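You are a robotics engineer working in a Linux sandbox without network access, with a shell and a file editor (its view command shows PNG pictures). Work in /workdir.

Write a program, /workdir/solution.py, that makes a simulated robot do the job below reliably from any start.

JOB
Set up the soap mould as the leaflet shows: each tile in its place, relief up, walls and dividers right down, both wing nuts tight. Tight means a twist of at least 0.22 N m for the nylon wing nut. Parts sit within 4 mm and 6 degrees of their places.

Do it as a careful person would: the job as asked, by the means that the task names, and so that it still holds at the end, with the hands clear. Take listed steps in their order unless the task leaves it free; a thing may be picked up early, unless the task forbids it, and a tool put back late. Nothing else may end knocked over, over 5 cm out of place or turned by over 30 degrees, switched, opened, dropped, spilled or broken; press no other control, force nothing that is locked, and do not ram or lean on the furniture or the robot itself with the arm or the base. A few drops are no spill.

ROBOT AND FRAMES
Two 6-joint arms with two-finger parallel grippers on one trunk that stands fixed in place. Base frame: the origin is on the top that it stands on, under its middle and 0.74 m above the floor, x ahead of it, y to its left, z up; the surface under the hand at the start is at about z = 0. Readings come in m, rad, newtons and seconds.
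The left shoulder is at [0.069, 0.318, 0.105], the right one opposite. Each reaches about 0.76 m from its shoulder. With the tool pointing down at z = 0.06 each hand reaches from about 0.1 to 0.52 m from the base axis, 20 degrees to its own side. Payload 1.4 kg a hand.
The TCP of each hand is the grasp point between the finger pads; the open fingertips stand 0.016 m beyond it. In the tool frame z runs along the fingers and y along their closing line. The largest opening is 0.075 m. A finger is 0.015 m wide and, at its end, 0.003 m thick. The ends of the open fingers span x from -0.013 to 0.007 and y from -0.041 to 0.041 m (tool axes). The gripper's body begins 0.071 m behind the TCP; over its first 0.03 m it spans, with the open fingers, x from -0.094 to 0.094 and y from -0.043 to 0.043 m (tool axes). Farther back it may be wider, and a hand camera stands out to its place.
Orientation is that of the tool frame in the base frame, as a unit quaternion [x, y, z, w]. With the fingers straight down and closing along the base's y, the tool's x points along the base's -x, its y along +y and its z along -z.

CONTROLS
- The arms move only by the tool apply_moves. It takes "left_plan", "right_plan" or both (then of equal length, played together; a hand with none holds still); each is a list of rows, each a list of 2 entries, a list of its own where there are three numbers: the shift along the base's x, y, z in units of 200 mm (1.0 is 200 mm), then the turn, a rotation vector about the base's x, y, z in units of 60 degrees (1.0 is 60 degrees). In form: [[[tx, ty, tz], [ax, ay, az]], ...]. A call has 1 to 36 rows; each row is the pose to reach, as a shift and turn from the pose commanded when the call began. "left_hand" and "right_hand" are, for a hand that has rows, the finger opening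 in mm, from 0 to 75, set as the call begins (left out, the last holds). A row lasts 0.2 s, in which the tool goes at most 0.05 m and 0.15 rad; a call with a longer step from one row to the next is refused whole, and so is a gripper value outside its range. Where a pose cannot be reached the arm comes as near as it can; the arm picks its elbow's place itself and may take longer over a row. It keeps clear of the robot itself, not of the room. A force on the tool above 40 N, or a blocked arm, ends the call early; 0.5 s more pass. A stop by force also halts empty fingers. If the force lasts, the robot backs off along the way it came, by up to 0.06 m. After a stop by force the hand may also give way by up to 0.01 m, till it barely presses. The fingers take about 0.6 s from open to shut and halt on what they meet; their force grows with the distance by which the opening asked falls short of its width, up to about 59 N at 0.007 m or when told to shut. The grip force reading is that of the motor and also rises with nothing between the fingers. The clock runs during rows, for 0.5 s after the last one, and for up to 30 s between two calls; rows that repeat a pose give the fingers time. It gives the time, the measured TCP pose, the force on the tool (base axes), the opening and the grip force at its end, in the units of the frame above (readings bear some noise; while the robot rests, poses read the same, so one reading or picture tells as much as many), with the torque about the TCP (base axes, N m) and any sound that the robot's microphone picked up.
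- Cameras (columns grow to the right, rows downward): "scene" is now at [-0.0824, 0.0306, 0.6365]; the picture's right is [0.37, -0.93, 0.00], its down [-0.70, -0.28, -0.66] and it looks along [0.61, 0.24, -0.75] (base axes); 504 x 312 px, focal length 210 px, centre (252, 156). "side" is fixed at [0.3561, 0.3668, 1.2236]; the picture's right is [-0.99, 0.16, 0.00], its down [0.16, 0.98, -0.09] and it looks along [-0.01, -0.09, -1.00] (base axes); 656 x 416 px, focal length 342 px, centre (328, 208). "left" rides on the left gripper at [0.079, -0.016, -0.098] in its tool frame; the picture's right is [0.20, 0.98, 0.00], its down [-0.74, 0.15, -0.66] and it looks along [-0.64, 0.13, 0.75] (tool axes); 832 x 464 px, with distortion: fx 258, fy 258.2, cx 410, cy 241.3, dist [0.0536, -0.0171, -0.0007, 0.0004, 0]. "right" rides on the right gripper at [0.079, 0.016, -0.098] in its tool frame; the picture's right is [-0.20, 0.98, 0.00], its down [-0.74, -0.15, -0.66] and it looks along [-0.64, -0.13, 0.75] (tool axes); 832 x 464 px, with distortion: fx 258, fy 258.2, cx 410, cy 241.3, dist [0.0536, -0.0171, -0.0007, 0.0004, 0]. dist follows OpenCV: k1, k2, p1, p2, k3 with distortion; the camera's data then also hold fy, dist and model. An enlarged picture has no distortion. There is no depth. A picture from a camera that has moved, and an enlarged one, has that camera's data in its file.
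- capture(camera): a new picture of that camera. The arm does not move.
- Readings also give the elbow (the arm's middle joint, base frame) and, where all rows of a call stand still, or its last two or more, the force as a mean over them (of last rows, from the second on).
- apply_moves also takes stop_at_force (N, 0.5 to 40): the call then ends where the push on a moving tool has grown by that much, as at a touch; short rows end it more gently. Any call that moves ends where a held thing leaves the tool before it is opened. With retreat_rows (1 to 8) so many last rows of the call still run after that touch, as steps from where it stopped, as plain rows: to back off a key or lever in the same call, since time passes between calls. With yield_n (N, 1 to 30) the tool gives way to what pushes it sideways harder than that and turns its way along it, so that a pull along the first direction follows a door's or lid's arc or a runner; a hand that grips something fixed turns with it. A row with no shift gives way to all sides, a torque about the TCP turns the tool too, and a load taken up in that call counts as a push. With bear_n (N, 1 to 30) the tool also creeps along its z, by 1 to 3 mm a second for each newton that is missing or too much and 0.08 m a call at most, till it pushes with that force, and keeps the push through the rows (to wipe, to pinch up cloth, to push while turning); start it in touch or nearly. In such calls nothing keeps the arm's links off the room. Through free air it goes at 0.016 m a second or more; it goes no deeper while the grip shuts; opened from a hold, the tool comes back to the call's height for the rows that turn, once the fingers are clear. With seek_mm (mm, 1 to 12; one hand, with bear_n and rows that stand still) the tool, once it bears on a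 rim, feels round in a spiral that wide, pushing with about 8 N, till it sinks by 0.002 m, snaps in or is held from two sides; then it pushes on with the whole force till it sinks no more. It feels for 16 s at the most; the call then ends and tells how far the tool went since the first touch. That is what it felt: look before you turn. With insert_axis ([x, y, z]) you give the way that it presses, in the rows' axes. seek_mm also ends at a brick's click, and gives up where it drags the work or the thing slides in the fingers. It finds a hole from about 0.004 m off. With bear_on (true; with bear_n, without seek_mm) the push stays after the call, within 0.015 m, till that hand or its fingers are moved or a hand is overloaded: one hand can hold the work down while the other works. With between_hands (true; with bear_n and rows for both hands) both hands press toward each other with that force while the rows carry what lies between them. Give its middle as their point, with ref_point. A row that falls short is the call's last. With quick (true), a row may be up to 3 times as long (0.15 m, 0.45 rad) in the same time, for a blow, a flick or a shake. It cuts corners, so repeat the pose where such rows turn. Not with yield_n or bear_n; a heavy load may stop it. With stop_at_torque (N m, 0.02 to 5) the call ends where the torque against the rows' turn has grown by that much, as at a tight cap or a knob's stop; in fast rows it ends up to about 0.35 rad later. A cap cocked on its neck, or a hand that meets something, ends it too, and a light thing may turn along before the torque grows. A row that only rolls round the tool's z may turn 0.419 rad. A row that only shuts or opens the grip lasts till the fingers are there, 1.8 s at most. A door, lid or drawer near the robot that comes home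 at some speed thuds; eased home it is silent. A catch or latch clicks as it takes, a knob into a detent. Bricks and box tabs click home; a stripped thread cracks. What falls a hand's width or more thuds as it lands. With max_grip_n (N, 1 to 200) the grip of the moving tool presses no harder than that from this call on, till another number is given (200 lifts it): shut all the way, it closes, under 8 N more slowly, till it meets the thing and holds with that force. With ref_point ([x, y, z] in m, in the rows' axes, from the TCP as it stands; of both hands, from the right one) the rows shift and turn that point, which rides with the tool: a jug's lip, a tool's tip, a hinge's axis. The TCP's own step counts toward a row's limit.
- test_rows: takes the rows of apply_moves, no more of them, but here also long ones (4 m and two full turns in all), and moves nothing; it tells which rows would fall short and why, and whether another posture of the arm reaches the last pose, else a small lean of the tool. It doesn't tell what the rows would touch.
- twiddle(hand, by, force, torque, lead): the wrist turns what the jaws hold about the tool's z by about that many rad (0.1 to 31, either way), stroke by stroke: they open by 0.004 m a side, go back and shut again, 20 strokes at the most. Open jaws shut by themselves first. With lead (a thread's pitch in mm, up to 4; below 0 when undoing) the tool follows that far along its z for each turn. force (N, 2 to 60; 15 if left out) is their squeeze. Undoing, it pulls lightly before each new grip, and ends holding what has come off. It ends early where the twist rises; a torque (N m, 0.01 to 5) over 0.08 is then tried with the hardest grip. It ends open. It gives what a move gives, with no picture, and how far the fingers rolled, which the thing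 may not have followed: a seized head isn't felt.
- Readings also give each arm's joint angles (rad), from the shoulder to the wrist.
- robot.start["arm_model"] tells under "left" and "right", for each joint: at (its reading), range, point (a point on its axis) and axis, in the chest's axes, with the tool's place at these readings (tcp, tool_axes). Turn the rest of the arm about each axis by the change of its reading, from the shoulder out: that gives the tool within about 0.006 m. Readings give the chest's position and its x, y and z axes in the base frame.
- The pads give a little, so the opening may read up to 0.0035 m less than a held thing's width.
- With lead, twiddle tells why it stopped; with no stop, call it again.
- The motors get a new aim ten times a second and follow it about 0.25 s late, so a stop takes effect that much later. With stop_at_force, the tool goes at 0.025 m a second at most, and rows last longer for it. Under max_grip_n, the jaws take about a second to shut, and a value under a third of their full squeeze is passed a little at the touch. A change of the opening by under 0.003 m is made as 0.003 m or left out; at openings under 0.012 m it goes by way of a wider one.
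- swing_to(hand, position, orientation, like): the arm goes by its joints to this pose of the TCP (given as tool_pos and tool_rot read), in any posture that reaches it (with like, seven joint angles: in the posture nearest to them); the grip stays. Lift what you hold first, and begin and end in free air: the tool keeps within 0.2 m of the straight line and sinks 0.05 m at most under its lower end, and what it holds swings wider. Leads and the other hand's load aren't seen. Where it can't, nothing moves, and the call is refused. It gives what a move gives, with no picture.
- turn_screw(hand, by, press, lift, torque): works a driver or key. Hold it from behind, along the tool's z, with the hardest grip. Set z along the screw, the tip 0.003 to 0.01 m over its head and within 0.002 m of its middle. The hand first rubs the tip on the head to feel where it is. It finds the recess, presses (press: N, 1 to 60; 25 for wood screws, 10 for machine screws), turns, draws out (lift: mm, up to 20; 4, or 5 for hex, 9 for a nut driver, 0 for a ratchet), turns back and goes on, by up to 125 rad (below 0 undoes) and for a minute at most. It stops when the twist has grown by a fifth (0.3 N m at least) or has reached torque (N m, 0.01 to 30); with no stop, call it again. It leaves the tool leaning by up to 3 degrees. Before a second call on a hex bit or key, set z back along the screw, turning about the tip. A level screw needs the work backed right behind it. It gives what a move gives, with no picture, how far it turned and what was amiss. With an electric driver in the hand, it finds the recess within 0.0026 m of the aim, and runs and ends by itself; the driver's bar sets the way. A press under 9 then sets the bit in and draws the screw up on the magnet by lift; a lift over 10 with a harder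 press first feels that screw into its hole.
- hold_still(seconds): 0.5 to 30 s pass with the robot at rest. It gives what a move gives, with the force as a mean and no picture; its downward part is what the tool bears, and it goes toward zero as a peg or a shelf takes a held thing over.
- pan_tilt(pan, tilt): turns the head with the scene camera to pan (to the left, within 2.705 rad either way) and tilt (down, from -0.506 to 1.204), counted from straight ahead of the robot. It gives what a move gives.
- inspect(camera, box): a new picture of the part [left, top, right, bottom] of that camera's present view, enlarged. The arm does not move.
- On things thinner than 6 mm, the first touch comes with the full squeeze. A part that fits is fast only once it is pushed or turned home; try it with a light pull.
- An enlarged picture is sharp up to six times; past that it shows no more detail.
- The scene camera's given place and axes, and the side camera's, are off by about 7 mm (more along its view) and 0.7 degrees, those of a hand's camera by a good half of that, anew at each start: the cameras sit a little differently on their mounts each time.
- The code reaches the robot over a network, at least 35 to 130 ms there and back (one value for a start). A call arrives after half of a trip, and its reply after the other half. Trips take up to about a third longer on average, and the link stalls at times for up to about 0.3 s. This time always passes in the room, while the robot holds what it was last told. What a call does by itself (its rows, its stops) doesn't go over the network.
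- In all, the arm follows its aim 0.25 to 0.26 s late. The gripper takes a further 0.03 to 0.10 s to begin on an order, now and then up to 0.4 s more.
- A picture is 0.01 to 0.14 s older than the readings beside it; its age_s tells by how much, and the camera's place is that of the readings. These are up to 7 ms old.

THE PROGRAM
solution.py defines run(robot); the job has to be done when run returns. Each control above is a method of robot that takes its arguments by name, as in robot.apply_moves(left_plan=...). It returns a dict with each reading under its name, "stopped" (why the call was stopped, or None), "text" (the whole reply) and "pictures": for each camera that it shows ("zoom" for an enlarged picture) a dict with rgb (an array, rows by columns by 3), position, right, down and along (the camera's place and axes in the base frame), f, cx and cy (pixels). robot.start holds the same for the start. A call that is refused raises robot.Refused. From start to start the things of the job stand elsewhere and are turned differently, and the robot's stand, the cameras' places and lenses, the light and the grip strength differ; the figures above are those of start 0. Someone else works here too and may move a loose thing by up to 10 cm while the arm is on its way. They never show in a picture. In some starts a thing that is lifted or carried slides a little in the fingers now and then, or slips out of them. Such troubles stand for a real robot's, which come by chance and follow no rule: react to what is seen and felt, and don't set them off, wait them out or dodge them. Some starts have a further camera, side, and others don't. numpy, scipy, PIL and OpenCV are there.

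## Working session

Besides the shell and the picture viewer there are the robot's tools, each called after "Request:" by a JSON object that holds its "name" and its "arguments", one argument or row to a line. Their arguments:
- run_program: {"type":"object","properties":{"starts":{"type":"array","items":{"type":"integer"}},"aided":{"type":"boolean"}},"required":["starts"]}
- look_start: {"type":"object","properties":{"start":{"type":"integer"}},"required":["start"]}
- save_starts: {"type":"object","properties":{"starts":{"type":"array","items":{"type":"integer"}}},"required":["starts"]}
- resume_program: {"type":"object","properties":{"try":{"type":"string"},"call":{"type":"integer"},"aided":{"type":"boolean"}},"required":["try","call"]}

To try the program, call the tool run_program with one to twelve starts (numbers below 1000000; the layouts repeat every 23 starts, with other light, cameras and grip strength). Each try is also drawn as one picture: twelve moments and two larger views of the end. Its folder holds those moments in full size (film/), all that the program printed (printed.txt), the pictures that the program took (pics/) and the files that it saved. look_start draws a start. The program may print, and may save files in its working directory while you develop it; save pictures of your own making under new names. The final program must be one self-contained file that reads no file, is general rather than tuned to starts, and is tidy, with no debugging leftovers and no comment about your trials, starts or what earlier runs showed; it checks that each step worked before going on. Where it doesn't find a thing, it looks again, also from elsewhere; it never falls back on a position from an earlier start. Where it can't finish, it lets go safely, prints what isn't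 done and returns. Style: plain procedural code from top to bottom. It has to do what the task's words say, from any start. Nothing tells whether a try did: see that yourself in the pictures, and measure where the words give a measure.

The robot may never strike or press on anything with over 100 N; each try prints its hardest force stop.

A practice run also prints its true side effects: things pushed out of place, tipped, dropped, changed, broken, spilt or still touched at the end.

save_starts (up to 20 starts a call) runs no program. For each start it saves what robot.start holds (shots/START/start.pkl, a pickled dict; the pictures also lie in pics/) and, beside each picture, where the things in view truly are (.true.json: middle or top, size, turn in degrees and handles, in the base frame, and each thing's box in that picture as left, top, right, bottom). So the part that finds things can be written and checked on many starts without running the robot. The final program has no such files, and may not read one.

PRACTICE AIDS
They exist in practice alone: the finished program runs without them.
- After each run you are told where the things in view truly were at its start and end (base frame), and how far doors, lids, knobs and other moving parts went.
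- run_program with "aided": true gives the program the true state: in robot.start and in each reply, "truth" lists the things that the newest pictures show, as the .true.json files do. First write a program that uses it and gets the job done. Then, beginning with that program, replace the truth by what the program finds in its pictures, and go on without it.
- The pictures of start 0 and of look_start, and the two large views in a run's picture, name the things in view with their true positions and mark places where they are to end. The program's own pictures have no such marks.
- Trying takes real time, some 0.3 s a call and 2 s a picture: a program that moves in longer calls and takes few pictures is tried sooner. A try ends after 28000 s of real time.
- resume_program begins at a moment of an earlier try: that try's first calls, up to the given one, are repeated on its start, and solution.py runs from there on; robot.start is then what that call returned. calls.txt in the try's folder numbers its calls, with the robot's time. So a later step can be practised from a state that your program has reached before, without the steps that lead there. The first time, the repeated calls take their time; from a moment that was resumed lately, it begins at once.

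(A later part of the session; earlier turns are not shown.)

```bash
cd /workdir && ls && wc -l src/* && cat src/1_geometry.py src/2_shapes.py
```

```text
dev
pics
runs
shots
solution.py
src
start0
  138 src/1_geometry.py
  162 src/2_shapes.py
  234 src/3_vision.py
  307 src/4_planning.py
  142 src/5_motion.py
  318 src/6_looking.py
  114 src/7_calibration.py
  199 src/8_handling.py
   73 src/9_job.py
 1687 total
"""Sets up the soap mould: tiles, side walls, end blocks, dividers, cleats and wing nuts, in the leaflet's order.

Parts are found by fitting their edges to the camera pictures. Part sizes are written in mm, all else is in m and rad.
"""
import cv2
import numpy as np
from scipy.optimize import least_squares
from scipy.spatial import ConvexHull
from scipy.spatial.transform import Rotation


# ---------------------------------------------------------------- poses

def rot(vector):
    return Rotation.from_rotvec(np.array(vector, float)).as_matrix()


def rotvec(R):
    return Rotation.from_matrix(np.array(R)).as_rotvec()


def about(axis, angle):
    angle, i, j = np.asarray(angle, float), (axis + 1) % 3, (axis + 2) % 3
    R = np.zeros(angle.shape + (3, 3))
    R[..., axis, axis] = 1
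    R[..., i, i] = R[..., j, j] = np.cos(angle)
    R[..., j, i], R[..., i, j] = np.sin(angle), -np.sin(angle)
    return R


def rx(angle):
    return about(0, angle)


def ry(angle):
    return about(1, angle)


def rz(angle):
    return about(2, angle)


def pose(R=np.eye(3), p=(0, 0, 0)):
    p = np.asarray(p, float)
    T = np.zeros(np.broadcast_shapes(R.shape[:-2], p.shape[:-1]) + (4, 4))
    T[..., :3, :3], T[..., :3, 3], T[..., 3, 3] = R, p, 1
    return T


def shift(x, y, z):
    return pose(p=(x, y, z))


def inv(T):
    return np.linalg.inv(T)


def apply(T, points):
    return np.asarray(points, float) @ T[:3, :3].T + T[:3, 3]


def nudged(T, d):
    return pose(rot(d[3:]) @ T[:3, :3], T[:3, 3] + d[:3])


def offset(A, B):
    """The shift and turn that take pose B to pose A."""
    return np.r_[A[:3, 3] - B[:3, 3], rotvec(A[:3, :3] @ B[:3, :3].T)]


def turned(T, R, centre):
    return pose(R, centre - R @ centre) @ T


def norm(v):
    return np.linalg.norm(v, axis=-1)


# ---------------------------------------------------------------- the arms

SIDE = {"left": 1.0, "right": -1.0}
ARMS = list(SIDE)
DOWN = np.diag([-1.0, 1.0, -1.0])
Q_LOW = np.array([-2.583, -1.536, 0.035, -1.536, 0.035, -2.059])
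Q_HIGH = np.array([3.019, 2.059, 3.054, 1.536, 3.107, 2.059])
Q_REST = np.array([-0.2, -0.6, 1.4, 0.9, np.pi / 2, 0.0])
SHOULDER, UPPER, FORE, FORE_BEND, WRIST = 0.1048, 0.264, np.hypot(0.245, 0.06), np.arctan2(0.06, 0.245), 0.074
TCP_FROM_WRIST = np.array([0.044, 0.0, 0.1662])


def arm_foot(arm):
    return np.array([0.06, 0.3 * SIDE[arm], 0.0])


def forward(arm, q):
    """Tool poses for joint angles (the last axis of q)."""
    q, s = np.moveaxis(np.asarray(q, float), -1, 0), -SIDE[arm]
    a1, a2, a3 = q[1], q[1] + q[2] - FORE_BEND, q[1] + q[2] + q[3]
    r = 0.02 + UPPER * np.sin(a1) + FORE * np.sin(a2) + WRIST * np.sin(a3)
    z = SHOULDER + UPPER * np.cos(a1) + FORE * np.cos(a2) + WRIST * np.cos(a3)
    R = rz(s * q[0]) @ ry(a3 - np.pi) @ rx(-s * (q[4] - np.pi / 2)) @ rz(-s * q[5]) @ DOWN
    return pose(R, arm_foot(arm) + np.stack([r * np.cos(q[0]), s * r * np.sin(q[0]), z], -1) + R @ TCP_FROM_WRIST)


def inverse(arm, T):
    """Elbow-up joint angles for tool poses, and how far (rad) each stays inside the arm's reach."""
    s = -SIDE[arm]
    wrist = T[..., :3, 3] - T[..., :3, :3] @ TCP_FROM_WRIST - arm_foot(arm)
    yaw = np.arctan2(wrist[..., 1], wrist[..., 0])
    M = rz(-yaw) @ T[..., :3, :3] @ DOWN
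    a3 = np.pi + np.arctan2(M[..., 0, 2], M[..., 2, 2])
    r = np.hypot(wrist[..., 0], wrist[..., 1]) - 0.02 - WRIST * np.sin(a3)
    z = wrist[..., 2] - SHOULDER - WRIST * np.cos(a3)
    cosine = (r * r + z * z - UPPER ** 2 - FORE ** 2) / (2 * UPPER * FORE)
    bend = np.arccos(np.clip(cosine, -1, 0.99))
    a1 = np.arctan2(r, z) - np.arctan2(FORE * np.sin(bend), UPPER + FORE * np.cos(bend))
    q = np.stack([s * yaw, a1, bend + FORE_BEND, a3 - a1 - bend - FORE_BEND,
                  np.pi / 2 + s * np.arcsin(np.clip(M[..., 1, 2], -1, 1)), -s * np.arctan2(M[..., 1, 0], M[..., 1, 1])], -1)
    return q, np.minimum((0.97 - cosine) * 1.5, (r - 0.06) * 5)


def sag(q):
    """How far the joints give under the arm's own weight."""
    none = 0 * q[..., 0]
    return 0.008 * np.stack([none, np.sin(q[..., 1]), none, np.sin(q[..., 1:4].sum(-1)), np.cos(q[..., 4]), none], -1)


def joints_for(job, arm, T):
    """The joint readings that truly bring the tool to the poses T, and their least margin to a limit."""
    q, margin = inverse(arm, inv(job["stand"][arm]) @ T)
    q = q - sag(q) - job["joint_error"][arm]
    return q, np.minimum(margin, np.minimum(q - Q_LOW, Q_HIGH - q).min(-1))


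def tool_for(job, arm, q):
    q = q + job["joint_error"][arm]
    return job["stand"][arm] @ forward(arm, q + sag(q))


# ---------------------------------------------------------------- shapes, made of convex solids

COLOURS = {"table": (150, 126, 95), "red": (150, 86, 66), "pine": (200, 163, 106), "white": (225, 228, 228),
           "pink": (228, 125, 175), "yellow": (235, 188, 45), "green": (62, 155, 80), "steel": (165, 168, 172),
           "hole": (45, 30, 20), "black": (48, 47, 48), "room": (150, 150, 150), "unknown": (128, 128, 128)}
MATERIALS = list(COLOURS)
ALBEDO = np.array(list(COLOURS.values()), float)


def cuboid(x0, x1, y0, y1, z0, z1):
    return [(x, y, z) for x in (x0, x1) for y in (y0, y1) for z in (z0, z1)]


def bevelled(x0, x1, y0, y1, z0, z1):
    (x0, x1), (y0, y1) = sorted((x0, x1)), sorted((y0, y1))
    return cuboid(x0, x1, y0, y1, z0, z1 - 3) + cuboid(x0 + 1.5, x1 - 1.5, y0 + 1.5, y1 - 1.5, z1, z1)[::2]


def ring(x, z, radius, n=12):
    return [(x + radius * np.cos(a), radius * np.sin(a), z) for a in np.arange(n) * 2 * np.pi / n]


def bore(top, radius):
    return "hole", ring(0, top - 1, radius) + ring(0, top + 0.05, radius)


def shape(solids):
    """Packs (material, corners in mm) pairs into planes for ray casting, boxes and points along the edges."""
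    planes, points, tangents = [], [], []
    for _, corners in solids:
        corners = np.array(corners, float) / 1000
        faces = ConvexHull(corners).equations
        faces = faces[np.unique(np.round(faces, 5) + 0.0, axis=0, return_index=True)[1]]
        on = (np.abs(corners @ faces[:, :3].T + faces[:, 3]) < 2e-6).astype(int)
        for i, j in zip(*np.nonzero(np.triu(on @ on.T >= 2, 1))):
            n = max(int(norm(corners[j] - corners[i]) / 0.001), 1)
            points.append(corners[i] + (np.arange(n)[:, None] + 0.5) / n * (corners[j] - corners[i]))
            tangents.append(np.tile((corners[j] - corners[i]) / n, (n, 1)))
        planes.append(faces)
    boxes = np.array([[np.min(corners, 0), np.max(corners, 0)] for _, corners in solids]) / 1000
    return {"planes": planes, "material": [MATERIALS.index(m) for m, _ in solids], "points": np.vstack(points),
            "tangents": np.vstack(tangents), "boxes": boxes, "box": np.array([boxes[:, 0].min(0), boxes[:, 1].max(0)])}


FLOOR, STUD_X, STUD_TOP, GROOVE_X = 18, 122.8, 94, 36.5


def base_solids():
    solids = [("red", cuboid(-152, 152, -78, 78, 6, FLOOR)), ("unknown", cuboid(-152, 152, -78, 78, 0, 6))]
    for k in (-1, 1):
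        x = k * STUD_X
        solids += [("red", bevelled(-152, 152, k * 78, k * 66.3, FLOOR, FLOOR + 9)),
                   ("red", bevelled(k * 152, k * 140.6, -66.3, 66.3, FLOOR, FLOOR + 9)),
                   ("steel", ring(x, 79, 3) + ring(x, STUD_TOP - 1, 3) + ring(x, STUD_TOP, 2)),
                   ("unknown", ring(x, FLOOR, 3, 6) + ring(x, 79, 3, 6))]
        solids += [("pine", bevelled(x - 22, x + 22, k * 16.5, k * 36.5, FLOOR, FLOOR + 6)) for x in (-73, 0, 73)]
    return solids


def between_grooves(half_length, half_groove):
    a, b = GROOVE_X - half_groove, GROOVE_X + half_groove
    return [(-half_length, -b), (-a, a), (b, half_length)]


def finger_solids(k):
    def section(z, back, thickness):
        return [(x, k * y, z) for x in (back, 7.5) for y in (0.3, thickness + 0.3)]
    return [section(16, -5, 2.8) + section(-12.7, -27.6, 7.8), section(-12.7, -27.6, 7.8) + section(-60, -48, 27.6)]


WING = [(6.5, 1), (12.5, 3), (19, 12), (19, 19), (15.5, 21.5), (5, 10)]
SHAPES = {
    "base": shape(base_solids()),
    "leaf": shape([("green", cuboid(-33.5, 33.5, -23.5, 23.5, 0, 12.3))]),
    "sun": shape([("yellow", cuboid(-33.5, 33.5, -23.5, 23.5, 0, 12.3))]),
    "flower": shape([("pink", cuboid(-33.5, 33.5, -23.5, 23.5, 0, 12.3))]),
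    "wall": shape([("pine", cuboid(-140, 140, -2, 7, 0, 50))]
                  + [("pine", cuboid(a, b, -7, -2, 0, 50)) for a, b in between_grooves(140, 2.9)]),
    "block": shape([("pine", cuboid(-10, 15, -51, 51, 0, 50)), bore(50, 3.75)]
                   + [("pine", cuboid(-15, -10, k * 2.9, k * 51, 0, 50)) for k in (-1, 1)]),
    "long divider": shape([("white", cuboid(-111.5, 111.5, -2, 2, 0, 25))]
                          + [("white", cuboid(a, b, -2, 2, 25, 50)) for a, b in between_grooves(111.5, 2.7)]),
    "short divider": shape([("white", cuboid(-55.5, 55.5, -2, 2, 25, 50))]
                           + [("white", cuboid(k * 2.7, k * 55.5, -2, 2, 0, 25)) for k in (-1, 1)]),
    "cleat": shape([("red", cuboid(-15, 15, -78, 78, 10, 24)), bore(24, 3.85)]
                   + [("red", cuboid(-15, 15, k * 68, k * 78, 0, 10)) for k in (-1, 1)]),
    "nut": shape([("black", ring(0, 0, 7) + ring(0, 10.5, 7))]
                 + [("black", [(k * x, y, z) for x, z in WING for y in (-1.9, 1.9)]) for k in (-1, 1)]),
}
TILES = ("leaf", "sun", "flower")
FINGERS = {k: shape(list(zip(("black", "unknown"), finger_solids(k)))) for k in (-1, 1)}
FINGER_MASKS = {k: shape([("unknown", [(x + np.sign(x) * 1.2, y + k * (1 if abs(y) > 1 else -1), z + 1.2) for x, y, z in corners])
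                          for corners in finger_solids(k)]) for k in (-1, 1)}
HAND_MASK = shape([("unknown", cuboid(-82, 12, -68, 68, -110, -56)), ("unknown", cuboid(-88, 0, -45, 45, -270, -110)),
                   ("unknown", cuboid(60, 105, -38, 38, -125, -78)), ("unknown", cuboid(0, 65, -22, 22, -150, -105))])
LINK_MASK = shape([("unknown", cuboid(-58, 58, -48, 48, -45, 300))])
RACKS = {kind: shape([("unknown", cuboid(-half, half, -28, 28, -5, 15))]) for kind, half in (("long divider", 116), ("short divider", 60))}


def place_on_base(x, y, z, yaw):
    return pose(rz(yaw), np.array([x, y, z]) / 1000)


# The leaflet's steps. Each lists (kind, pose on the base); the tile pattern looks the same from either long side.
STEPS = [
    [(kind, place_on_base(k * x, k * 26.5, FLOOR, 0)) for k in (-1, 1) for x, kind in zip((-73, 0, 73), TILES)],
    [("wall", place_on_base(0, 59, FLOOR, 0)), ("wall", place_on_base(0, -59, FLOOR, np.pi))],
    [("block", place_on_base(STUD_X, 0, FLOOR, 0)), ("block", place_on_base(-STUD_X, 0, FLOOR, np.pi))],
    [("long divider", place_on_base(0, 0, FLOOR, 0))],
    [("short divider", place_on_base(k * GROOVE_X, 0, FLOOR, np.pi / 2)) for k in (-1, 1)],
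    [("cleat", place_on_base(k * STUD_X, 0, FLOOR + 40, 0)) for k in (-1, 1)],
    [("nut", place_on_base(k * STUD_X, 0, FLOOR + 64, 0)) for k in (-1, 1)],
]

# How high above its seat a part first meets the mould.
ENTRY = {"leaf": 0.006, "sun": 0.006, "flower": 0.006, "wall": 0.013, "block": 0.076, "long divider": 0.05,
         "short divider": 0.05, "cleat": 0.026, "nut": 0.012}


def middle(kind):
    return SHAPES[kind]["box"].mean(0)


def alike(kind):
    """The turns that leave a part looking the same."""
    half_turn = ry(np.pi) if kind == "wall" else rx(np.pi) if kind == "block" else rz(np.pi)
    return [np.eye(4), turned(np.eye(4), half_turn, middle(kind))]


def resting(kind, R, x=0.0, y=0.0):
    """The pose of a part that is turned by R and lies on the bench with its middle over x, y."""
    centre = R @ middle(kind)
    return pose(R, [x - centre[0], y - centre[1], -(SHAPES[kind]["points"] @ R[2]).min()])


def rest_turns(kind):
    """The ways in which a part can lie on the bench, the usual one first."""
    if kind == "nut":
        return [rx(np.pi / 2) @ rz(0.26), rx(np.pi / 2) @ rz(-0.26), np.eye(3)]
    over = {"wall": [rx(np.pi / 2), rx(-np.pi / 2)], "block": [ry(np.pi / 2), ry(-np.pi / 2)], "cleat": [ry(np.pi / 2), ry(np.pi)],
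            "long divider": [rx(np.pi / 2)], "short divider": [rx(np.pi / 2)], "base": []}
    return [np.eye(3)] + over.get(kind, [rx(np.pi)])


def levelled(kind, T):
    """The nearest pose in which the part rests on the bench, and how far (m, at its ends) T is from that."""
    ups = np.array([(R @ turn[:3, :3])[2] for R in rest_turns(kind) for turn in alike(kind)])
    up = T[:3, :3] @ ups[np.argmax(ups @ T[2, :3])]
    flat = resting(kind, rot(np.cross(up, [0, 0, 1]) / np.sinc(np.arccos(min(up[2], 1)) / np.pi)) @ T[:3, :3], *apply(T, middle(kind))[:2])
    return flat, apart(kind, T, flat)


def corners_of(box):
    return np.array(cuboid(*box.T.ravel()))


def apart(kind, A, B):
    """The farthest that a corner of a part lies from where it would be in another pose."""
    corners = corners_of(SHAPES[kind]["box"])
    return norm(apply(A, corners) - apply(B, corners)).max()
```

```bash
cd /workdir && cat src/3_vision.py src/4_planning.py
```

```text
# ---------------------------------------------------------------- fitting shapes to pictures

OPPONENT = np.array([[0.33, 0.33, 0.33], [2.5, -2.5, 0.0], [0.0, 2.0, -2.0]], np.float32)


def opponent(rgb):
    """Brightness, red against green and green against blue, on a log scale."""
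    return np.log(rgb + 10).astype(np.float32) @ OPPONENT.T


def camera_pose(picture):
    R = np.array([picture["right"], picture["down"], picture["along"]]).T
    return pose(Rotation.from_matrix(R).as_matrix(), picture["position"])


def make_view(picture, body, mount):
    """A picture whose camera sits at mount on the named body."""
    return {"rgb": cv2.GaussianBlur(picture["rgb"].astype(np.float32), (0, 0), 0.6), "f": picture["f"],
            "centre": np.array([picture["cx"], picture["cy"]]) - 0.5, "size": np.array(picture["rgb"].shape[1::-1]),
            "body": body, "mount": mount, "reported": camera_pose(picture)}


def project(view, points):
    return view["centre"] + view["f"] * points[..., :2] / np.maximum(points[..., 2:], 1e-3)


def rays_of(view, camera, uv):
    return np.c_[(uv - view["centre"]) / view["f"], np.ones(len(uv))] @ camera[:3, :3].T


def sample(image, uv):
    flat = uv.reshape(-1, 2).astype(np.float32)
    padded = np.vstack([flat, np.zeros((1024 - len(flat) % 1024, 2), np.float32)]).reshape(-1, 1024, 2)
    out = cv2.remap(image, padded, None, cv2.INTER_LINEAR, borderMode=cv2.BORDER_REPLICATE)
    return out.reshape(-1, *image.shape[2:])[:len(flat)].reshape(uv.shape[:-1] + image.shape[2:])


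def cast(origin, rays, placed):
    """The first hit of each ray: its depth, material and surface normal. placed holds (name, shape, pose)."""
    depth = np.where(rays[:, 2] < -1e-6, -origin[2] / np.minimum(rays[:, 2], -1e-6), 9.0)
    material = np.where(depth < 2, MATERIALS.index("table"), MATERIALS.index("room"))
    normal = np.tile([0.0, 0.0, 1.0], (len(rays), 1))
    depth = depth * 1.1 + 0.01
    for _, solid, T in placed:
        o, d = (origin - T[:3, 3]) @ T[:3, :3], rays @ T[:3, :3] + 1e-12
        a, b = (solid["box"][0] - 1e-4 - o) / d, (solid["box"][1] + 1e-4 - o) / d
        near = np.nonzero(np.maximum(np.minimum(a, b).max(1), 0) < np.maximum(a, b).min(1))[0]
        for faces, m in zip(solid["planes"], solid["material"] if len(near) else []):
            slope = faces[:, :3] @ d[near].T + 1e-15
            t = -(faces[:, :3] @ o + faces[:, 3])[:, None] / slope
            t_in = np.where(slope < 0, t, -9)
            enter = t_in.max(0)
            hit = (enter < np.where(slope > 0, t, 9).min(0)) & (enter > 0) & (enter < depth[near])
            k = near[hit]
            depth[k], material[k], normal[k] = enter[hit], m, faces[t_in[:, hit].argmax(0), :3] @ T[:3, :3].T
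    return depth, material, normal


def visible_edges(view, scene, poses, wanted, spacing):
    """Edge points of the wanted bodies that show in a view, each with the colour step expected across it.

    scene holds (name of a body, shape, the shape's pose on that body)."""
    camera, scene = poses[view["body"]] @ view["mount"], scene + view.get("only here", [])
    placed = [(name, solid, poses[name] @ local) for name, solid, local in scene]
    found = [np.zeros((0, 9))]
    for k, (name, solid, T) in enumerate(placed):
        if name in wanted and set(solid["material"]) != {MATERIALS.index("unknown")}:
            M = inv(camera) @ T
            points = apply(M, solid["points"])
            uv = project(view, points)
            step = project(view, points + solid["tangents"] @ M[:3, :3].T) - uv
            length = norm(step) + 1e-9
            keep = np.nonzero((points[:, 2] > 0.02) & (uv > 4).all(1) & (uv < view["size"] - 5).all(1))[0]
            keep = keep[np.diff(np.floor(np.cumsum(length[keep]) / spacing), prepend=0) > 0]
            found.append(np.c_[np.full(len(keep), k), apply(scene[k][2], solid["points"][keep]), uv[keep],
                               step[keep, ::-1] * [1, -1] / length[keep, None], points[keep, 2]])
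    found = np.vstack(found)
    found = found[cast(camera[:3, 3], rays_of(view, camera, found[:, 4:6]), placed)[0] > found[:, 8] - 0.0008]
    uv, across, n = found[:, 4:6], found[:, 6:8], len(found)
    depth, material, normal = cast(camera[:3, 3], rays_of(view, camera, np.vstack([uv - across, uv + across])), placed)
    up = normal[:, 2]
    colour = opponent(ALBEDO[material] * (0.52 + 0.48 * up * np.abs(up).clip(0.5) * np.where(up > 0, 1, 0.4))[:, None])
    change, known = colour[n:] - colour[:n], material != MATERIALS.index("unknown")
    keep = (norm(change) > 0.2) & known[:n] & known[n:] & (np.minimum(depth[:n], depth[n:]) > found[:, 8] - 0.012)
    found = found[keep]
    return {"body": np.array([scene[int(k)][0] for k in found[:, 0]], str), "point": found[:, 1:4],
            "uv": found[:, 4:6], "across": found[:, 6:8], "change": change[keep]}


def edge_candidates(view, edges, reach):
    """Up to three places along each edge's normal where the picture changes in the expected way, and how well."""
    t = np.arange(-int(reach) - 3, int(reach) + 4)
    across = edges["across"]
    line = edges["uv"][:, None] + t[None, :, None] * across[:, None]
    profile = sum(sample(view["rgb"], line + k * (across[:, None, ::-1] * [1, -1])) for k in (-1.5, 0, 1.5)) / 3
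    colour = opponent(profile)
    step = colour[:, 4:] - colour[:, :-4] + colour[:, 3:-1] - colour[:, 1:-3]
    size = norm(edges["change"])[:, None]
    agree = np.einsum("ntc,nc->nt", step, edges["change"] / size)
    quality = np.clip(agree / 1.8 / np.minimum(size, 0.9), 0, 1) * np.clip(1.5 * agree / (norm(step) + 1e-6), 0, 1)
    slope = norm(profile[:, 3:-1] - profile[:, 1:-3])
    a, b, c = slope[:, :-2], slope[:, 1:-1], slope[:, 2:]
    quality = np.where((b >= a) & (b > c) & (b > 4) & (quality[:, 1:-1] > 0.12), quality[:, 1:-1], 0)
    at = t[3:-3] + 0.5 * (a - c) / np.minimum(a - 2 * b + c, -1e-6) + (edges["uv"] * across).sum(1, keepdims=True)
    best = np.argsort(-quality, axis=1)[:, :3]
    return np.take_along_axis(at, best, 1), np.take_along_axis(quality, best, 1)


def edge_points(edges, poses):
    world = np.zeros_like(edges["point"])
    for name in set(edges["body"]):
        k = edges["body"] == name
        world[k] = apply(poses[name], edges["point"][k])
    return world


def edge_residuals(view, edges, poses, free, width):
    """Each edge point's gap (pixels) to its best candidate, its weight, and how the free bodies change the gap."""
    camera = poses[view["body"]] @ view["mount"]
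    world, across = edge_points(edges, poses), edges["across"]
    points = apply(inv(camera), world)
    gaps = (project(view, points) * across).sum(1, keepdims=True) - edges["at"]
    merit = edges["quality"] * np.clip(1 - (gaps / width) ** 2, 0, 1) ** 2
    best = merit.argmax(1)[:, None]
    push = view["f"] / points[:, 2:] * np.c_[across, -(across * points[:, :2]).sum(1) / points[:, 2]] @ camera[:3, :3].T
    J = np.zeros((len(gaps), 6 * len(free)))
    for i, name in enumerate(free):
        sign = (edges["body"] == name) - float(view["body"] == name)
        k = np.nonzero(sign)[0]
        J[k, 6 * i:6 * i + 6] = sign[k, None] * np.c_[push[k], np.cross(world[k] - poses[name][:3, 3], push[k])]
    return np.take_along_axis(gaps, best, 1)[:, 0], np.take_along_axis(merit, best, 1)[:, 0], J


def prior(body, parent, nominal, mm, degrees, axes=np.eye(3)):
    """Says that a body lies at nominal in its parent's frame, give or take so much along and about the given axes."""
    sigma = np.r_[np.broadcast_to(mm, 3) / 1000, np.radians(np.broadcast_to(degrees, 3))]
    return {"body": body, "parent": parent, "nominal": nominal, "sigma": sigma, "axes": axes}


def prior_terms(priors, poses, free):
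    H, g = 1e-6 * np.eye(6 * len(free)), np.zeros(6 * len(free))
    for p in priors:
        T, P = poses[p["body"]], poses[p["parent"]] if p["parent"] else np.eye(4)
        A = np.kron(np.eye(2), (P[:3, :3] @ p["axes"]).T) / p["sigma"][:, None]
        J = np.zeros((6, 6 * len(free)))
        J[:, 6 * free.index(p["body"]):][:, :6] = A
        if p["parent"] in free:
            lever = np.eye(6)
            lever[:3, 3:] = np.cross(T[:3, 3] - P[:3, 3], np.eye(3))
            J[:, 6 * free.index(p["parent"]):][:, :6] = -A @ lever
        H += J.T @ J
        g += J.T @ A @ offset(T, P @ p["nominal"])
    return H, g


def fit(views, scene, poses, priors, wanted, reaches=(8, 4, 3), spacing=5.0):
    """Moves the bodies that have a prior till the wanted edges meet the pictures' edges.

    Gives the poses, each wanted body's share of edge points found and their number, and each moved body's covariance."""
    poses, free = dict(poses), [p["body"] for p in priors]
    for reach in reaches:
        seen = [(view, visible_edges(view, scene, poses, wanted, spacing)) for view in views]
        seen = [(view, edges) for view, edges in seen if len(edges["uv"])]
        for view, edges in seen:
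            edges["at"], edges["quality"] = edge_candidates(view, edges, reach)
        for width in np.linspace(1.6, 0.6, 4) * reach:
            H, g = prior_terms(priors, poses, free)
            for view, edges in seen:
                gap, weight, J = edge_residuals(view, edges, poses, free, width)
                weight = weight / max(width / 2.5, 1) ** 2
                H += J.T @ (J * weight[:, None])
                g += J.T @ (gap * weight)
            for name, d in zip(free, -np.linalg.solve(H, g).reshape(-1, 6)):
                poses[name] = nudged(poses[name], d)
    found, count = dict.fromkeys(wanted, 0), dict.fromkeys(wanted, 0)
    for view, edges in seen:
        gap, weight, _ = edge_residuals(view, edges, poses, [], 2.5)
        for name, good in zip(edges["body"], (weight > 0.1) & (np.abs(gap) < 1.3)):
            found[name], count[name] = found[name] + good, count[name] + 1
    covariance = np.linalg.inv(H)
    return {"poses": poses, "share": {name: found[name] / (count[name] + 3) for name in wanted}, "count": count,
            "covariance": {name: covariance[6 * i:6 * i + 6, 6 * i:6 * i + 6] for i, name in enumerate(free)}}


def gradient_maps(view, blur):
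    if ("maps", blur) not in view:
        scale = max(blur / 1.5, 1)
        colour = opponent(cv2.resize(view["rgb"], None, fx=1 / scale, fy=1 / scale, interpolation=cv2.INTER_AREA))
        g = np.stack([cv2.Sobel(colour, cv2.CV_32F, 1, 0), cv2.Sobel(colour, cv2.CV_32F, 0, 1)]) / 4
        g /= np.sqrt((g ** 2).sum((0, 3), keepdims=True) + 0.25 ** 2)
        view["maps", blur] = [cv2.GaussianBlur(half, (0, 0), min(blur / scale, 1.2)) for half in g], scale
    return view["maps", blur]


def search(views, scene, poses, moved, wanted, mm, degrees, frame=None):
    """A coarse search: moves some bodies together, by about so much in the given frame, to where the edges fit best."""
    rng = np.random.default_rng(0)
    frame = pose(p=poses[moved[0]][:3, 3]) if frame is None else frame
    axes, centre = frame[:3, :3], frame[:3, 3]
    spread = np.r_[np.broadcast_to(mm, 3) / 1000, np.radians(np.broadcast_to(degrees, 3))]
    seen = []
    for view in views:
        edges = visible_edges(view, scene, poses, wanted, 6.0)
        k = np.nonzero(np.isin(edges["body"], moved) != (view["body"] in moved))[0]
        k = rng.permutation(k)[:260 // len(views)]
        if len(k):
            way = edges["change"][k] / norm(edges["change"][k])[:, None]
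            seen.append((view, edge_points(edges, poses)[k] - centre, edges["across"][k], way))
    if not seen:
        return dict(poses)

    def places(d, view, points):
        R, moves = rot(d[:, 3:] @ axes.T), d[:, None, :3] @ axes.T
        camera = poses[view["body"]] @ view["mount"]
        points = (points - moves) @ R if view["body"] in moved else points @ R.transpose(0, 2, 1) + moves
        return project(view, (points + centre - camera[:3, 3]) @ camera[:3, :3])

    d = np.vstack([np.zeros(6), rng.normal(size=(1200, 6)) * spread])
    stray = max(np.median(norm(places(d[:50], view, points) - places(d[:1], view, points))) for view, points, _, _ in seen)
    for blur in [b for b in (12, 8, 5, 3) if b < stray / 2.2] + [2, 1.5]:
        score = -0.004 * ((d / (spread + 1e-9)) ** 2).sum(1) * sum(len(points) for _, points, _, _ in seen)
        for view, points, across, way in seen:
            (gx, gy), scale = gradient_maps(view, blur)
            uv = places(d, view, points)
            at = (uv + 0.5) / scale - 0.5
            answer = ((sample(gx, at) * across[:, :1] + sample(gy, at) * across[:, 1:]) * way).sum(2)
            score += (np.maximum(answer, -0.05) * ((uv > 0) & (uv < view["size"])).all(2)).sum(1)
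        best = d[np.argsort(-score)[:20]]
        step = spread * min(0.45, blur / stray) * rng.uniform(0.3, 1.3, (600, 1))
        d = np.vstack([best, np.repeat(best, 30, 0) + rng.normal(size=(600, 6)) * step])
    M = pose(p=axes @ best[0, :3]) @ turned(np.eye(4), rot(axes @ best[0, 3:]), centre)
    return {name: M @ T if name in moved else T for name, T in poses.items()}


# ---------------------------------------------------------------- keeping clear of things

def grid(xs, ys, zs, radius):
    return np.array([(x, y, z, radius) for x in xs for y in ys for z in zs], float) / 1000


def finger_balls():
    """Balls (x, y, z, radius) that cover a finger; y counts outward from its pad."""
    balls = []
    for z in (15.5, 13, 10, 7, 4, 1, -2.5, -6, -10):
        back, thickness = -5 - 0.79 * (16 - z), 3.1 + 0.174 * (16 - z)
        balls.append(grid(np.linspace(back + 0.5, 7, int((7 - back) / 5) + 2), (0.8, thickness - 0.5), [z], 0.5))
    for z, back, thickness in ((-16, -30, 9), (-23, -34, 12), (-31, -40, 15), (-39, -48, 19), (-47, -58, 23), (-55, -72, 27)):
        balls.append(grid(np.linspace(back + 3, 5, int((7 - back) / 9) + 2), (3.5, thickness - 3), [z], 4.5))
    return np.vstack(balls)


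FINGER_BALLS = finger_balls()
PALM_BALLS = np.vstack([grid(np.linspace(-80, -6, 5), np.linspace(-42, 42, 5), [-80], 17),
                        grid([-44], [0], (-120, -160, -200, -240), 50), grid((15, 35, 55), (-8, 8), [-122], 16)])


def hand_balls(arm, opening):
    camera = grid([83], [-16 * SIDE[arm]], [-103], 25)
    return np.vstack([(FINGER_BALLS + [0, opening / 2, 0, 0]) * [1, k, 1, 1] for k in (-1, 1)] + [PALM_BALLS, camera])


def part_balls(kind, in_hand):
    low, high = SHAPES[kind]["box"] * 1000
    balls = grid(*[np.linspace(a, b, int((b - a) / 12) + 2) for a, b in zip(low, high)], 0)
    balls[:, :3] = apply(in_hand, balls[:, :3])
    return balls


def block_at(T, box):
    """An obstacle: the box (low corner, high corner) in the frame T."""
    box = np.asarray(box, float)
    T, half = T @ pose(p=box.mean(0)), (box[1] - box[0]) / 2
    extent = np.abs(T[:3, :3]) @ half
    return T, half, T[:3, 3] - extent, T[:3, 3] + extent


ROBOT_BLOCKS = ([block_at(pose(), [[-0.15, -0.045, 0], [0.02, 0.045, 0.7]]), block_at(pose(), [[-0.05, -0.055, 0], [0.055, 0.055, 0.04]])]
                + [block_at(pose(p=arm_foot(arm)), box) for arm in ARMS
                   for box in ([[-0.05, -0.05, 0], [0.06, 0.05, 0.15]], [[-0.04, -0.1, 0], [0.04, 0.1, 0.022]])])


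BENCH, CELL = np.array([[0.03, -0.72], [0.78, 0.92]]), 0.004
UNSEEN = block_at(pose(), [[0.12, -1, 0], [1, 1, 0.085]])


def free_of_clutter(clutter, xy):
    """How far each point lies from the bench's edges and from the things on it that are not part of the job."""
    return sample(clutter, (xy - BENCH[0])[..., ::-1] / CELL)


def obstacles(job, without=()):
    blocks = ROBOT_BLOCKS + job["walls"] + [block_at(T, solid["box"]) for solid, T in job["racks"]] + [UNSEEN] * (not job["calibrated"])
    for name, T in job["poses"].items():
        if name not in without:
            solid = SHAPES[job["kind"][name]]
            blocks = blocks + [block_at(T, box) for box in (solid["boxes"] if name == "base" else [solid["box"]])]
    return {"blocks": blocks, "clutter": job["clutter"]}


def clearance(poses, balls, around, most=0.04, bench=True):
    """For each pose, the least gap between the balls that it carries and the bench or the obstacles."""
    points = balls[:, :3] @ poses[:, :3, :3].transpose(0, 2, 1) + poses[:, None, :3, 3]
    radius, height = np.broadcast_to(balls[:, 3], points.shape[:2]), points[..., 2]
    gap = np.minimum((height - radius).min(1), most) if bench else np.full(len(poses), most)
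    if "clutter" in around:
        beside = free_of_clutter(around["clutter"], points[..., :2]) + 0.3 * np.maximum(height - 0.08, 0)
        gap = np.minimum(gap, (np.maximum(beside, height - 0.32) - radius).min(1))
    low, high = (points - radius[..., None]).min(1) - most, (points + radius[..., None]).max(1) + most
    for T, half, block_low, block_high in around.get("blocks", []):
        near = np.nonzero((low < block_high).all(1) & (high > block_low).all(1))[0]
        if len(near):
            out = np.abs((points[near] - T[:3, 3]) @ T[:3, :3]) - half
            gap[near] = np.minimum(gap[near], (norm(np.maximum(out, 0)) + np.minimum(out.max(2), 0) - radius[near]).min(1))
    return gap


def route(job, arm, start, end, balls, around):
    """A list of joint angles from start to end that goes up, across and down again, and the room along it."""
    def rise(q, height):
        T = tool_for(job, arm, q)
        steps = np.arange(0.01, height - T[2, 3], 0.01)
        higher = joints_for(job, arm, pose(p=np.outer(steps, [0, 0, 1])) @ T)[0]
        return np.vstack([q, np.clip(higher, Q_LOW + 0.02, Q_HIGH - 0.02)])

    def across(a, b):
        return np.linspace(a, b, int(np.abs(b - a).max() / 0.035) + 2)

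    best = None
    for height, drawn_in in ((0, 0), (0.07, 0), (0.11, 0), (0.15, 0), (0.19, 0), (0.24, 0), (0.19, 0.5), (0.24, 0.5), (0.3, 0), (0.3, 0.9)):
        up, down = rise(start, height), rise(end, height)[::-1]
        corners = [up[-1], down[0]]
        if drawn_in:
            corners[1:1] = [q + drawn_in * np.array([0, 1, 1, 0, 0, 0]) * ([0, -0.5, 1.9, 0, 0, 0] - q) for q in corners]
        path = np.vstack([up] + [across(a, b) for a, b in zip(corners, corners[1:])] + [down])
        tools = tool_for(job, arm, path)
        room = clearance(tools, balls, around)
        gone = np.r_[0, np.cumsum(norm(np.diff(tools[:, :3, 3], axis=0)) + 0.1 * norm(np.diff(path[:, 3:], axis=0)))]
        wanted = np.minimum(0.02, np.minimum(room[0] - 0.002 + 0.2 * gone, room[-1] - 0.002 + 0.2 * (gone[-1] - gone)))
        lack = (wanted - room).max()
        if best is None or lack < best[0] - 0.001:
            best = lack, path, room
        if lack <= 0.001:
            break
    return best[1:]


# ---------------------------------------------------------------- grasps

def grasps_across(kind, axis, box, anchors, angles, least_area):
    """Tool poses in a part's frame that close along axis on the box (mm), the fingertips at the anchors."""
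    box, found = np.array(box, float).reshape(3, 2).T / 1000, []
    pad = np.array([(x, 0, z) for z in np.arange(15, -20, -2.0) for x in np.arange(6.5, -5 - 0.79 * (16 - z), -2.0)]) / 1000
    closing, first = np.eye(3)[axis], np.eye(3)[2 if axis < 2 else 0]
    for sign in (-1, 1):
        for angle in angles:
            along = rot(closing * angle) @ -first
            R = np.c_[np.cross(sign * closing, along), sign * closing, along]
            for anchor in anchors(along):
                T = pose(R, np.array(anchor) / 1000 - R @ [0.001, 0, 0.016])
                touch = apply(T, pad)
                touch = touch[((touch >= box[0]) & (touch <= box[1])).all(1)]
                if len(touch) * 4 >= least_area:
                    lever = touch.mean(0) - middle(kind)
                    lever[2] *= 0.3
                    span = max(SHAPES[kind]["box"][1] - SHAPES[kind]["box"][0])
                    cost = 100 / min(len(touch) * 4, 330) + (norm(lever) / (0.012 + 0.12 * span)) ** 2
                    found.append((T, box[1, axis] - box[0, axis], cost + 1.5 * (box[1, axis] - box[0, axis] > 0.06)))
    return found


def grasp_table(kind):
    def at(xs, ys, zs):
        return lambda along: [(x, y, z) for x in xs for y in ys for z in zs]

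    def on_wings(along):
        (y, z), (way_y, way_z) = np.abs(along[1:]), np.sign(along[1:])
        if z > 0.88:
            return [[0, 0, 15.5] + 7.5 * along]
        return [(0, way_y * (6.3 - 6.2 * z), 15.5 + way_z * 6.2 * y * min(1, 2 * z))]

    angles = np.radians(np.arange(0, 360, 7.5 if kind == "nut" else 10))
    if kind in TILES:
        box = (-33.5, 33.5, -23.5, 23.5, 0, 13)
        ways = [(1, box, at((-18, 0, 18), [0], (3.8, 6.5, 9.2)), 70), (0, box, at([0], (-10, 0, 10), (3.8, 6.5, 9.2)), 70)]
    elif kind == "wall":
        ways = [(1, (-140, 140, -7, 7, 0, 50), at((-85, -60, -18, 0, 18, 60, 85), [0], [25]), 150)]
    elif kind == "block":
        ways = [(0, (-15, 15, -51, 51, 0, 50), at([0], (-30, -15, 0, 15, 30), (18, 25, 32)), 150)]
    elif kind == "long divider":
        ways = [(1, (-111.5, 111.5, -2, 2, 0, 50), at((-70, -12, 0, 12, 70), [0], (18, 25, 32)), 150)]
    elif kind == "short divider":
        ways = [(1, (-55.5, 55.5, -2, 2, 0, 50), at((-36, -28, -20, -12, 12, 20, 28, 36), [0], (18, 27, 34)), 150)]
    elif kind == "cleat":
        ways = [(0, (-15, 15, -78, 78, 10, 24), at([0], (-60, -40, -20, 0, 20, 40, 60), (13, 16, 19)), 90)]
    else:
        ways = [(0, (-19, 19, -7, 7, 10, 21), on_wings, 20)]
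    found = [g for axis, box, anchors, area in ways for g in grasps_across(kind, axis, box, anchors, angles, area)]
    tools, widths, costs = (np.array(column) for column in zip(*found))
    body = np.vstack([PALM_BALLS] + [hand_balls(arm, 0)[-1:] for arm in ARMS])
    free = clearance(tools, body, {"blocks": [block_at(pose(), SHAPES[kind]["box"])]}, bench=False) > 0.001
    return {"tool": tools[free], "width": widths[free], "cost": costs[free]}


GRASPS = {kind: grasp_table(kind) for kind in ENTRY}
BACK_OFF = shift(0, 0, -0.045)


def room_for_hand(arm, tools, width, around):
    """The least gap that the hand, open by width, keeps on its way in to each tool pose."""
    return np.min([clearance(tools @ shift(0, 0, -back), hand_balls(arm, width), around, 0.012, False) for back in (0, 0.02, 0.045)], 0)


def jaws_for(arm, T, width, around):
    """How wide to open around a part: about halfway to its neighbours."""
    return min(width + np.clip(room_for_hand(arm, T[None], width, around)[0] * 1.5, 0.003, 0.018), 0.075)


def reach_cost(job, arm, tools, lift):
    """What it costs an arm to work at these tool poses and above them; infinite where it cannot."""
    margin = np.min([joints_for(job, arm, T)[1] for T in (tools, shift(0, 0, lift) @ tools, tools @ shift(0, 0, -0.025))], 0)
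    lean = np.arccos(np.clip(-tools[..., 2, 2], -1, 1))
    return np.where((margin > 0.025) & (lean < 1.1), 0.1 / np.clip(margin + 0.02, 0.01, 0.3) + (lean / 0.6) ** 2, np.inf)


def grasp_costs(job, name, T, around, seat=False, only=None):
    """The cost of each grasp (arms by grasps) for taking or leaving a part at the pose T."""
    kind = job["kind"][name]
    table = GRASPS[kind]
    tools = T @ table["tool"]
    costs = np.array([reach_cost(job, arm, tools, ENTRY[kind] + 0.008 if seat else 0.025) for arm in ARMS]) + table["cost"] / 2
    if only is not None:
        costs[~only] = np.inf
    for row, arm in zip(costs, ARMS):
        for width in np.unique(table["width"][np.isfinite(row)]):
            k = np.nonzero(np.isfinite(row) & (table["width"] == width))[0]
            room, over_bench = room_for_hand(arm, tools[k], width, around), clearance(tools[k], hand_balls(arm, width), {}, 0.004)
            cramped = (1 if seat else 3) * (1 - room / 0.012) ** 2 + 0.4 * (1 - over_bench / 0.004) ** 2
            row[k] += np.where(np.minimum(room, over_bench) > 0.0002, cramped, np.inf)
    return costs


def spots_for(job, name, around):
    """Free places on the bench where a part can be put down: pairs of its pose when let go and its pose at rest."""
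    kind = job["kind"][name]
    rests = [(np.eye(3), np.eye(3))]
    if kind == "nut":
        rests = [(rx(a), np.eye(3)) for a in np.radians([-15, 0, 15])] + [(rx(k * np.pi / 2),) * 2 for k in (1,)]
    places = [(x, y) for x in np.arange(0.14, 0.53, 0.035) for y in np.arange(-0.36, 0.5, 0.04)]
    shifts, spots = pose(p=np.c_[places, np.zeros(len(places))]), []
    balls = part_balls(kind, pose())
    for yaw in np.arange(12) * np.pi / 6:
        for held, rest in rests:
            held, rest = (shifts @ resting(kind, rz(yaw) @ R) for R in (held, rest))
            room = clearance(rest, balls, around, bench=False)
            spots += [(held[k], rest[k], 2 * (1 - room[k] / 0.04) ** 2) for k in np.nonzero(room > 0.014)[0]]
    spots = [spots[k] for k in np.random.default_rng(0).permutation(len(spots))[:900]]
    return [np.array(column) for column in zip(*spots)]


def seat_poses(job, kind, seat):
    turns = [pose(rz(a)) for a in np.arange(12) * np.pi / 6] if kind == "nut" else alike(kind)
    return [job["poses"]["base"] @ seat @ turn for turn in turns]


def seat_costs(job, name, seat, around):
    goals = seat_poses(job, job["kind"][name], seat)
    return goals, np.array([grasp_costs(job, name, goal, around, seat=True) for goal in goals])


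def plan_by_way_of_bench(job, name, taking, leaving, around):
    """The first of several moves that bring a part to its seat with new grips in between, or None."""
    kind = job["kind"][name]
    table = GRASPS[kind]
    spots = spots_for(job, name, around)
    if not spots:
        return None
    held, rest, cramped = spots
    useful = [np.argsort(np.where(np.isfinite(row), row, 99))[:min(np.isfinite(row).sum(), 25)] for row in np.vstack([taking, leaving])]
    for more in (0, 100):
        k = np.unique(np.concatenate(useful + [np.argsort(table["cost"] + np.random.default_rng(0).random(len(table["cost"])))[:more * 2]]))
        put, take = [], []
        for costs, poses in ((put, held), (take, rest)):
            tools = poses[:, None] @ table["tool"][k]
            over_bench = {}
            for n, T in enumerate(poses):
                key = tuple(np.round(T[2], 4))
                if key not in over_bench:
                    over_bench[key] = clearance(tools[n], hand_balls("left", 0.05), {}) > 0.0002
            clear = np.array([over_bench[tuple(np.round(T[2], 4))] for T in poses])
            costs += [np.where(clear, reach_cost(job, arm, tools, 0.025) + table["cost"][k] / 2, np.inf) for arm in ARMS]
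        put, take = np.stack(put, 1), np.stack(take, 1)
        to_go = leaving[:, k]
        for hops in range(2, 5 if more else 3):
            onward = take + to_go
            total = (taking[:, k] + put).min((1, 2)) + onward.min((1, 2)) + cramped
            best = None
            for n in np.argsort(total)[:40]:
                if not np.isfinite(total[n]) or (best and best["cost"] < total[n] + 1.0):
                    break
                only = np.zeros(taking.shape, bool)
                only[:, k] = np.isfinite(onward[n])
                after = (grasp_costs(job, name, rest[n], around, only=only)[:, k] + to_go).min()
                first = taking + grasp_costs(job, name, held[n], around, only=np.isfinite(taking))
                cost = first.min() + after + cramped[n]
                if np.isfinite(cost) and (not best or cost < best["cost"]):
                    a, g = np.unravel_index(first.argmin(), first.shape)
                    best = {"name": name, "arm": ARMS[a], "grasp": g, "goal": held[n], "rest": rest[n], "seat": None, "cost": cost, "hops": hops}
            if best:
                return best
            to_go = (put + (onward.min((1, 2)) + cramped)[:, None, None]).min(0)
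    return None


def plan_move(job, names, seats):
    """The best next move for one of the named parts toward one of the seats (kind, pose on the base), or None."""
    options, known = [], {}
    for name in names:
        around = obstacles(job, [name])
        taking = grasp_costs(job, name, job["poses"][name], around)
        for n, (kind, seat) in enumerate(seats):
            if kind == job["kind"][name]:
                if n not in known:
                    known[n] = seat_costs(job, name, seat, around)
                goals, leaving = known[n]
                total = taking + leaving
                k, a, g = np.unravel_index(total.argmin(), total.shape)
                plan = {"name": name, "arm": ARMS[a], "grasp": g, "goal": goals[k], "rest": goals[k], "seat": n, "cost": total.min(), "hops": 1}
                options.append((plan, taking, leaving.min(0), around))
    options.sort(key=lambda option: (option[0]["cost"], option[1].min() + option[2].min()))
    if options and options[0][0]["cost"] < 9:
        return options[0][0]
    for plan, taking, leaving, around in options:
        if np.isfinite(taking.min() + leaving.min()):
            detour = plan_by_way_of_bench(job, plan["name"], taking, leaving, around)
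            if detour and detour["cost"] / 2 + 2 < plan["cost"]:
                return detour
            if np.isfinite(plan["cost"]):
                return plan
    return None
```

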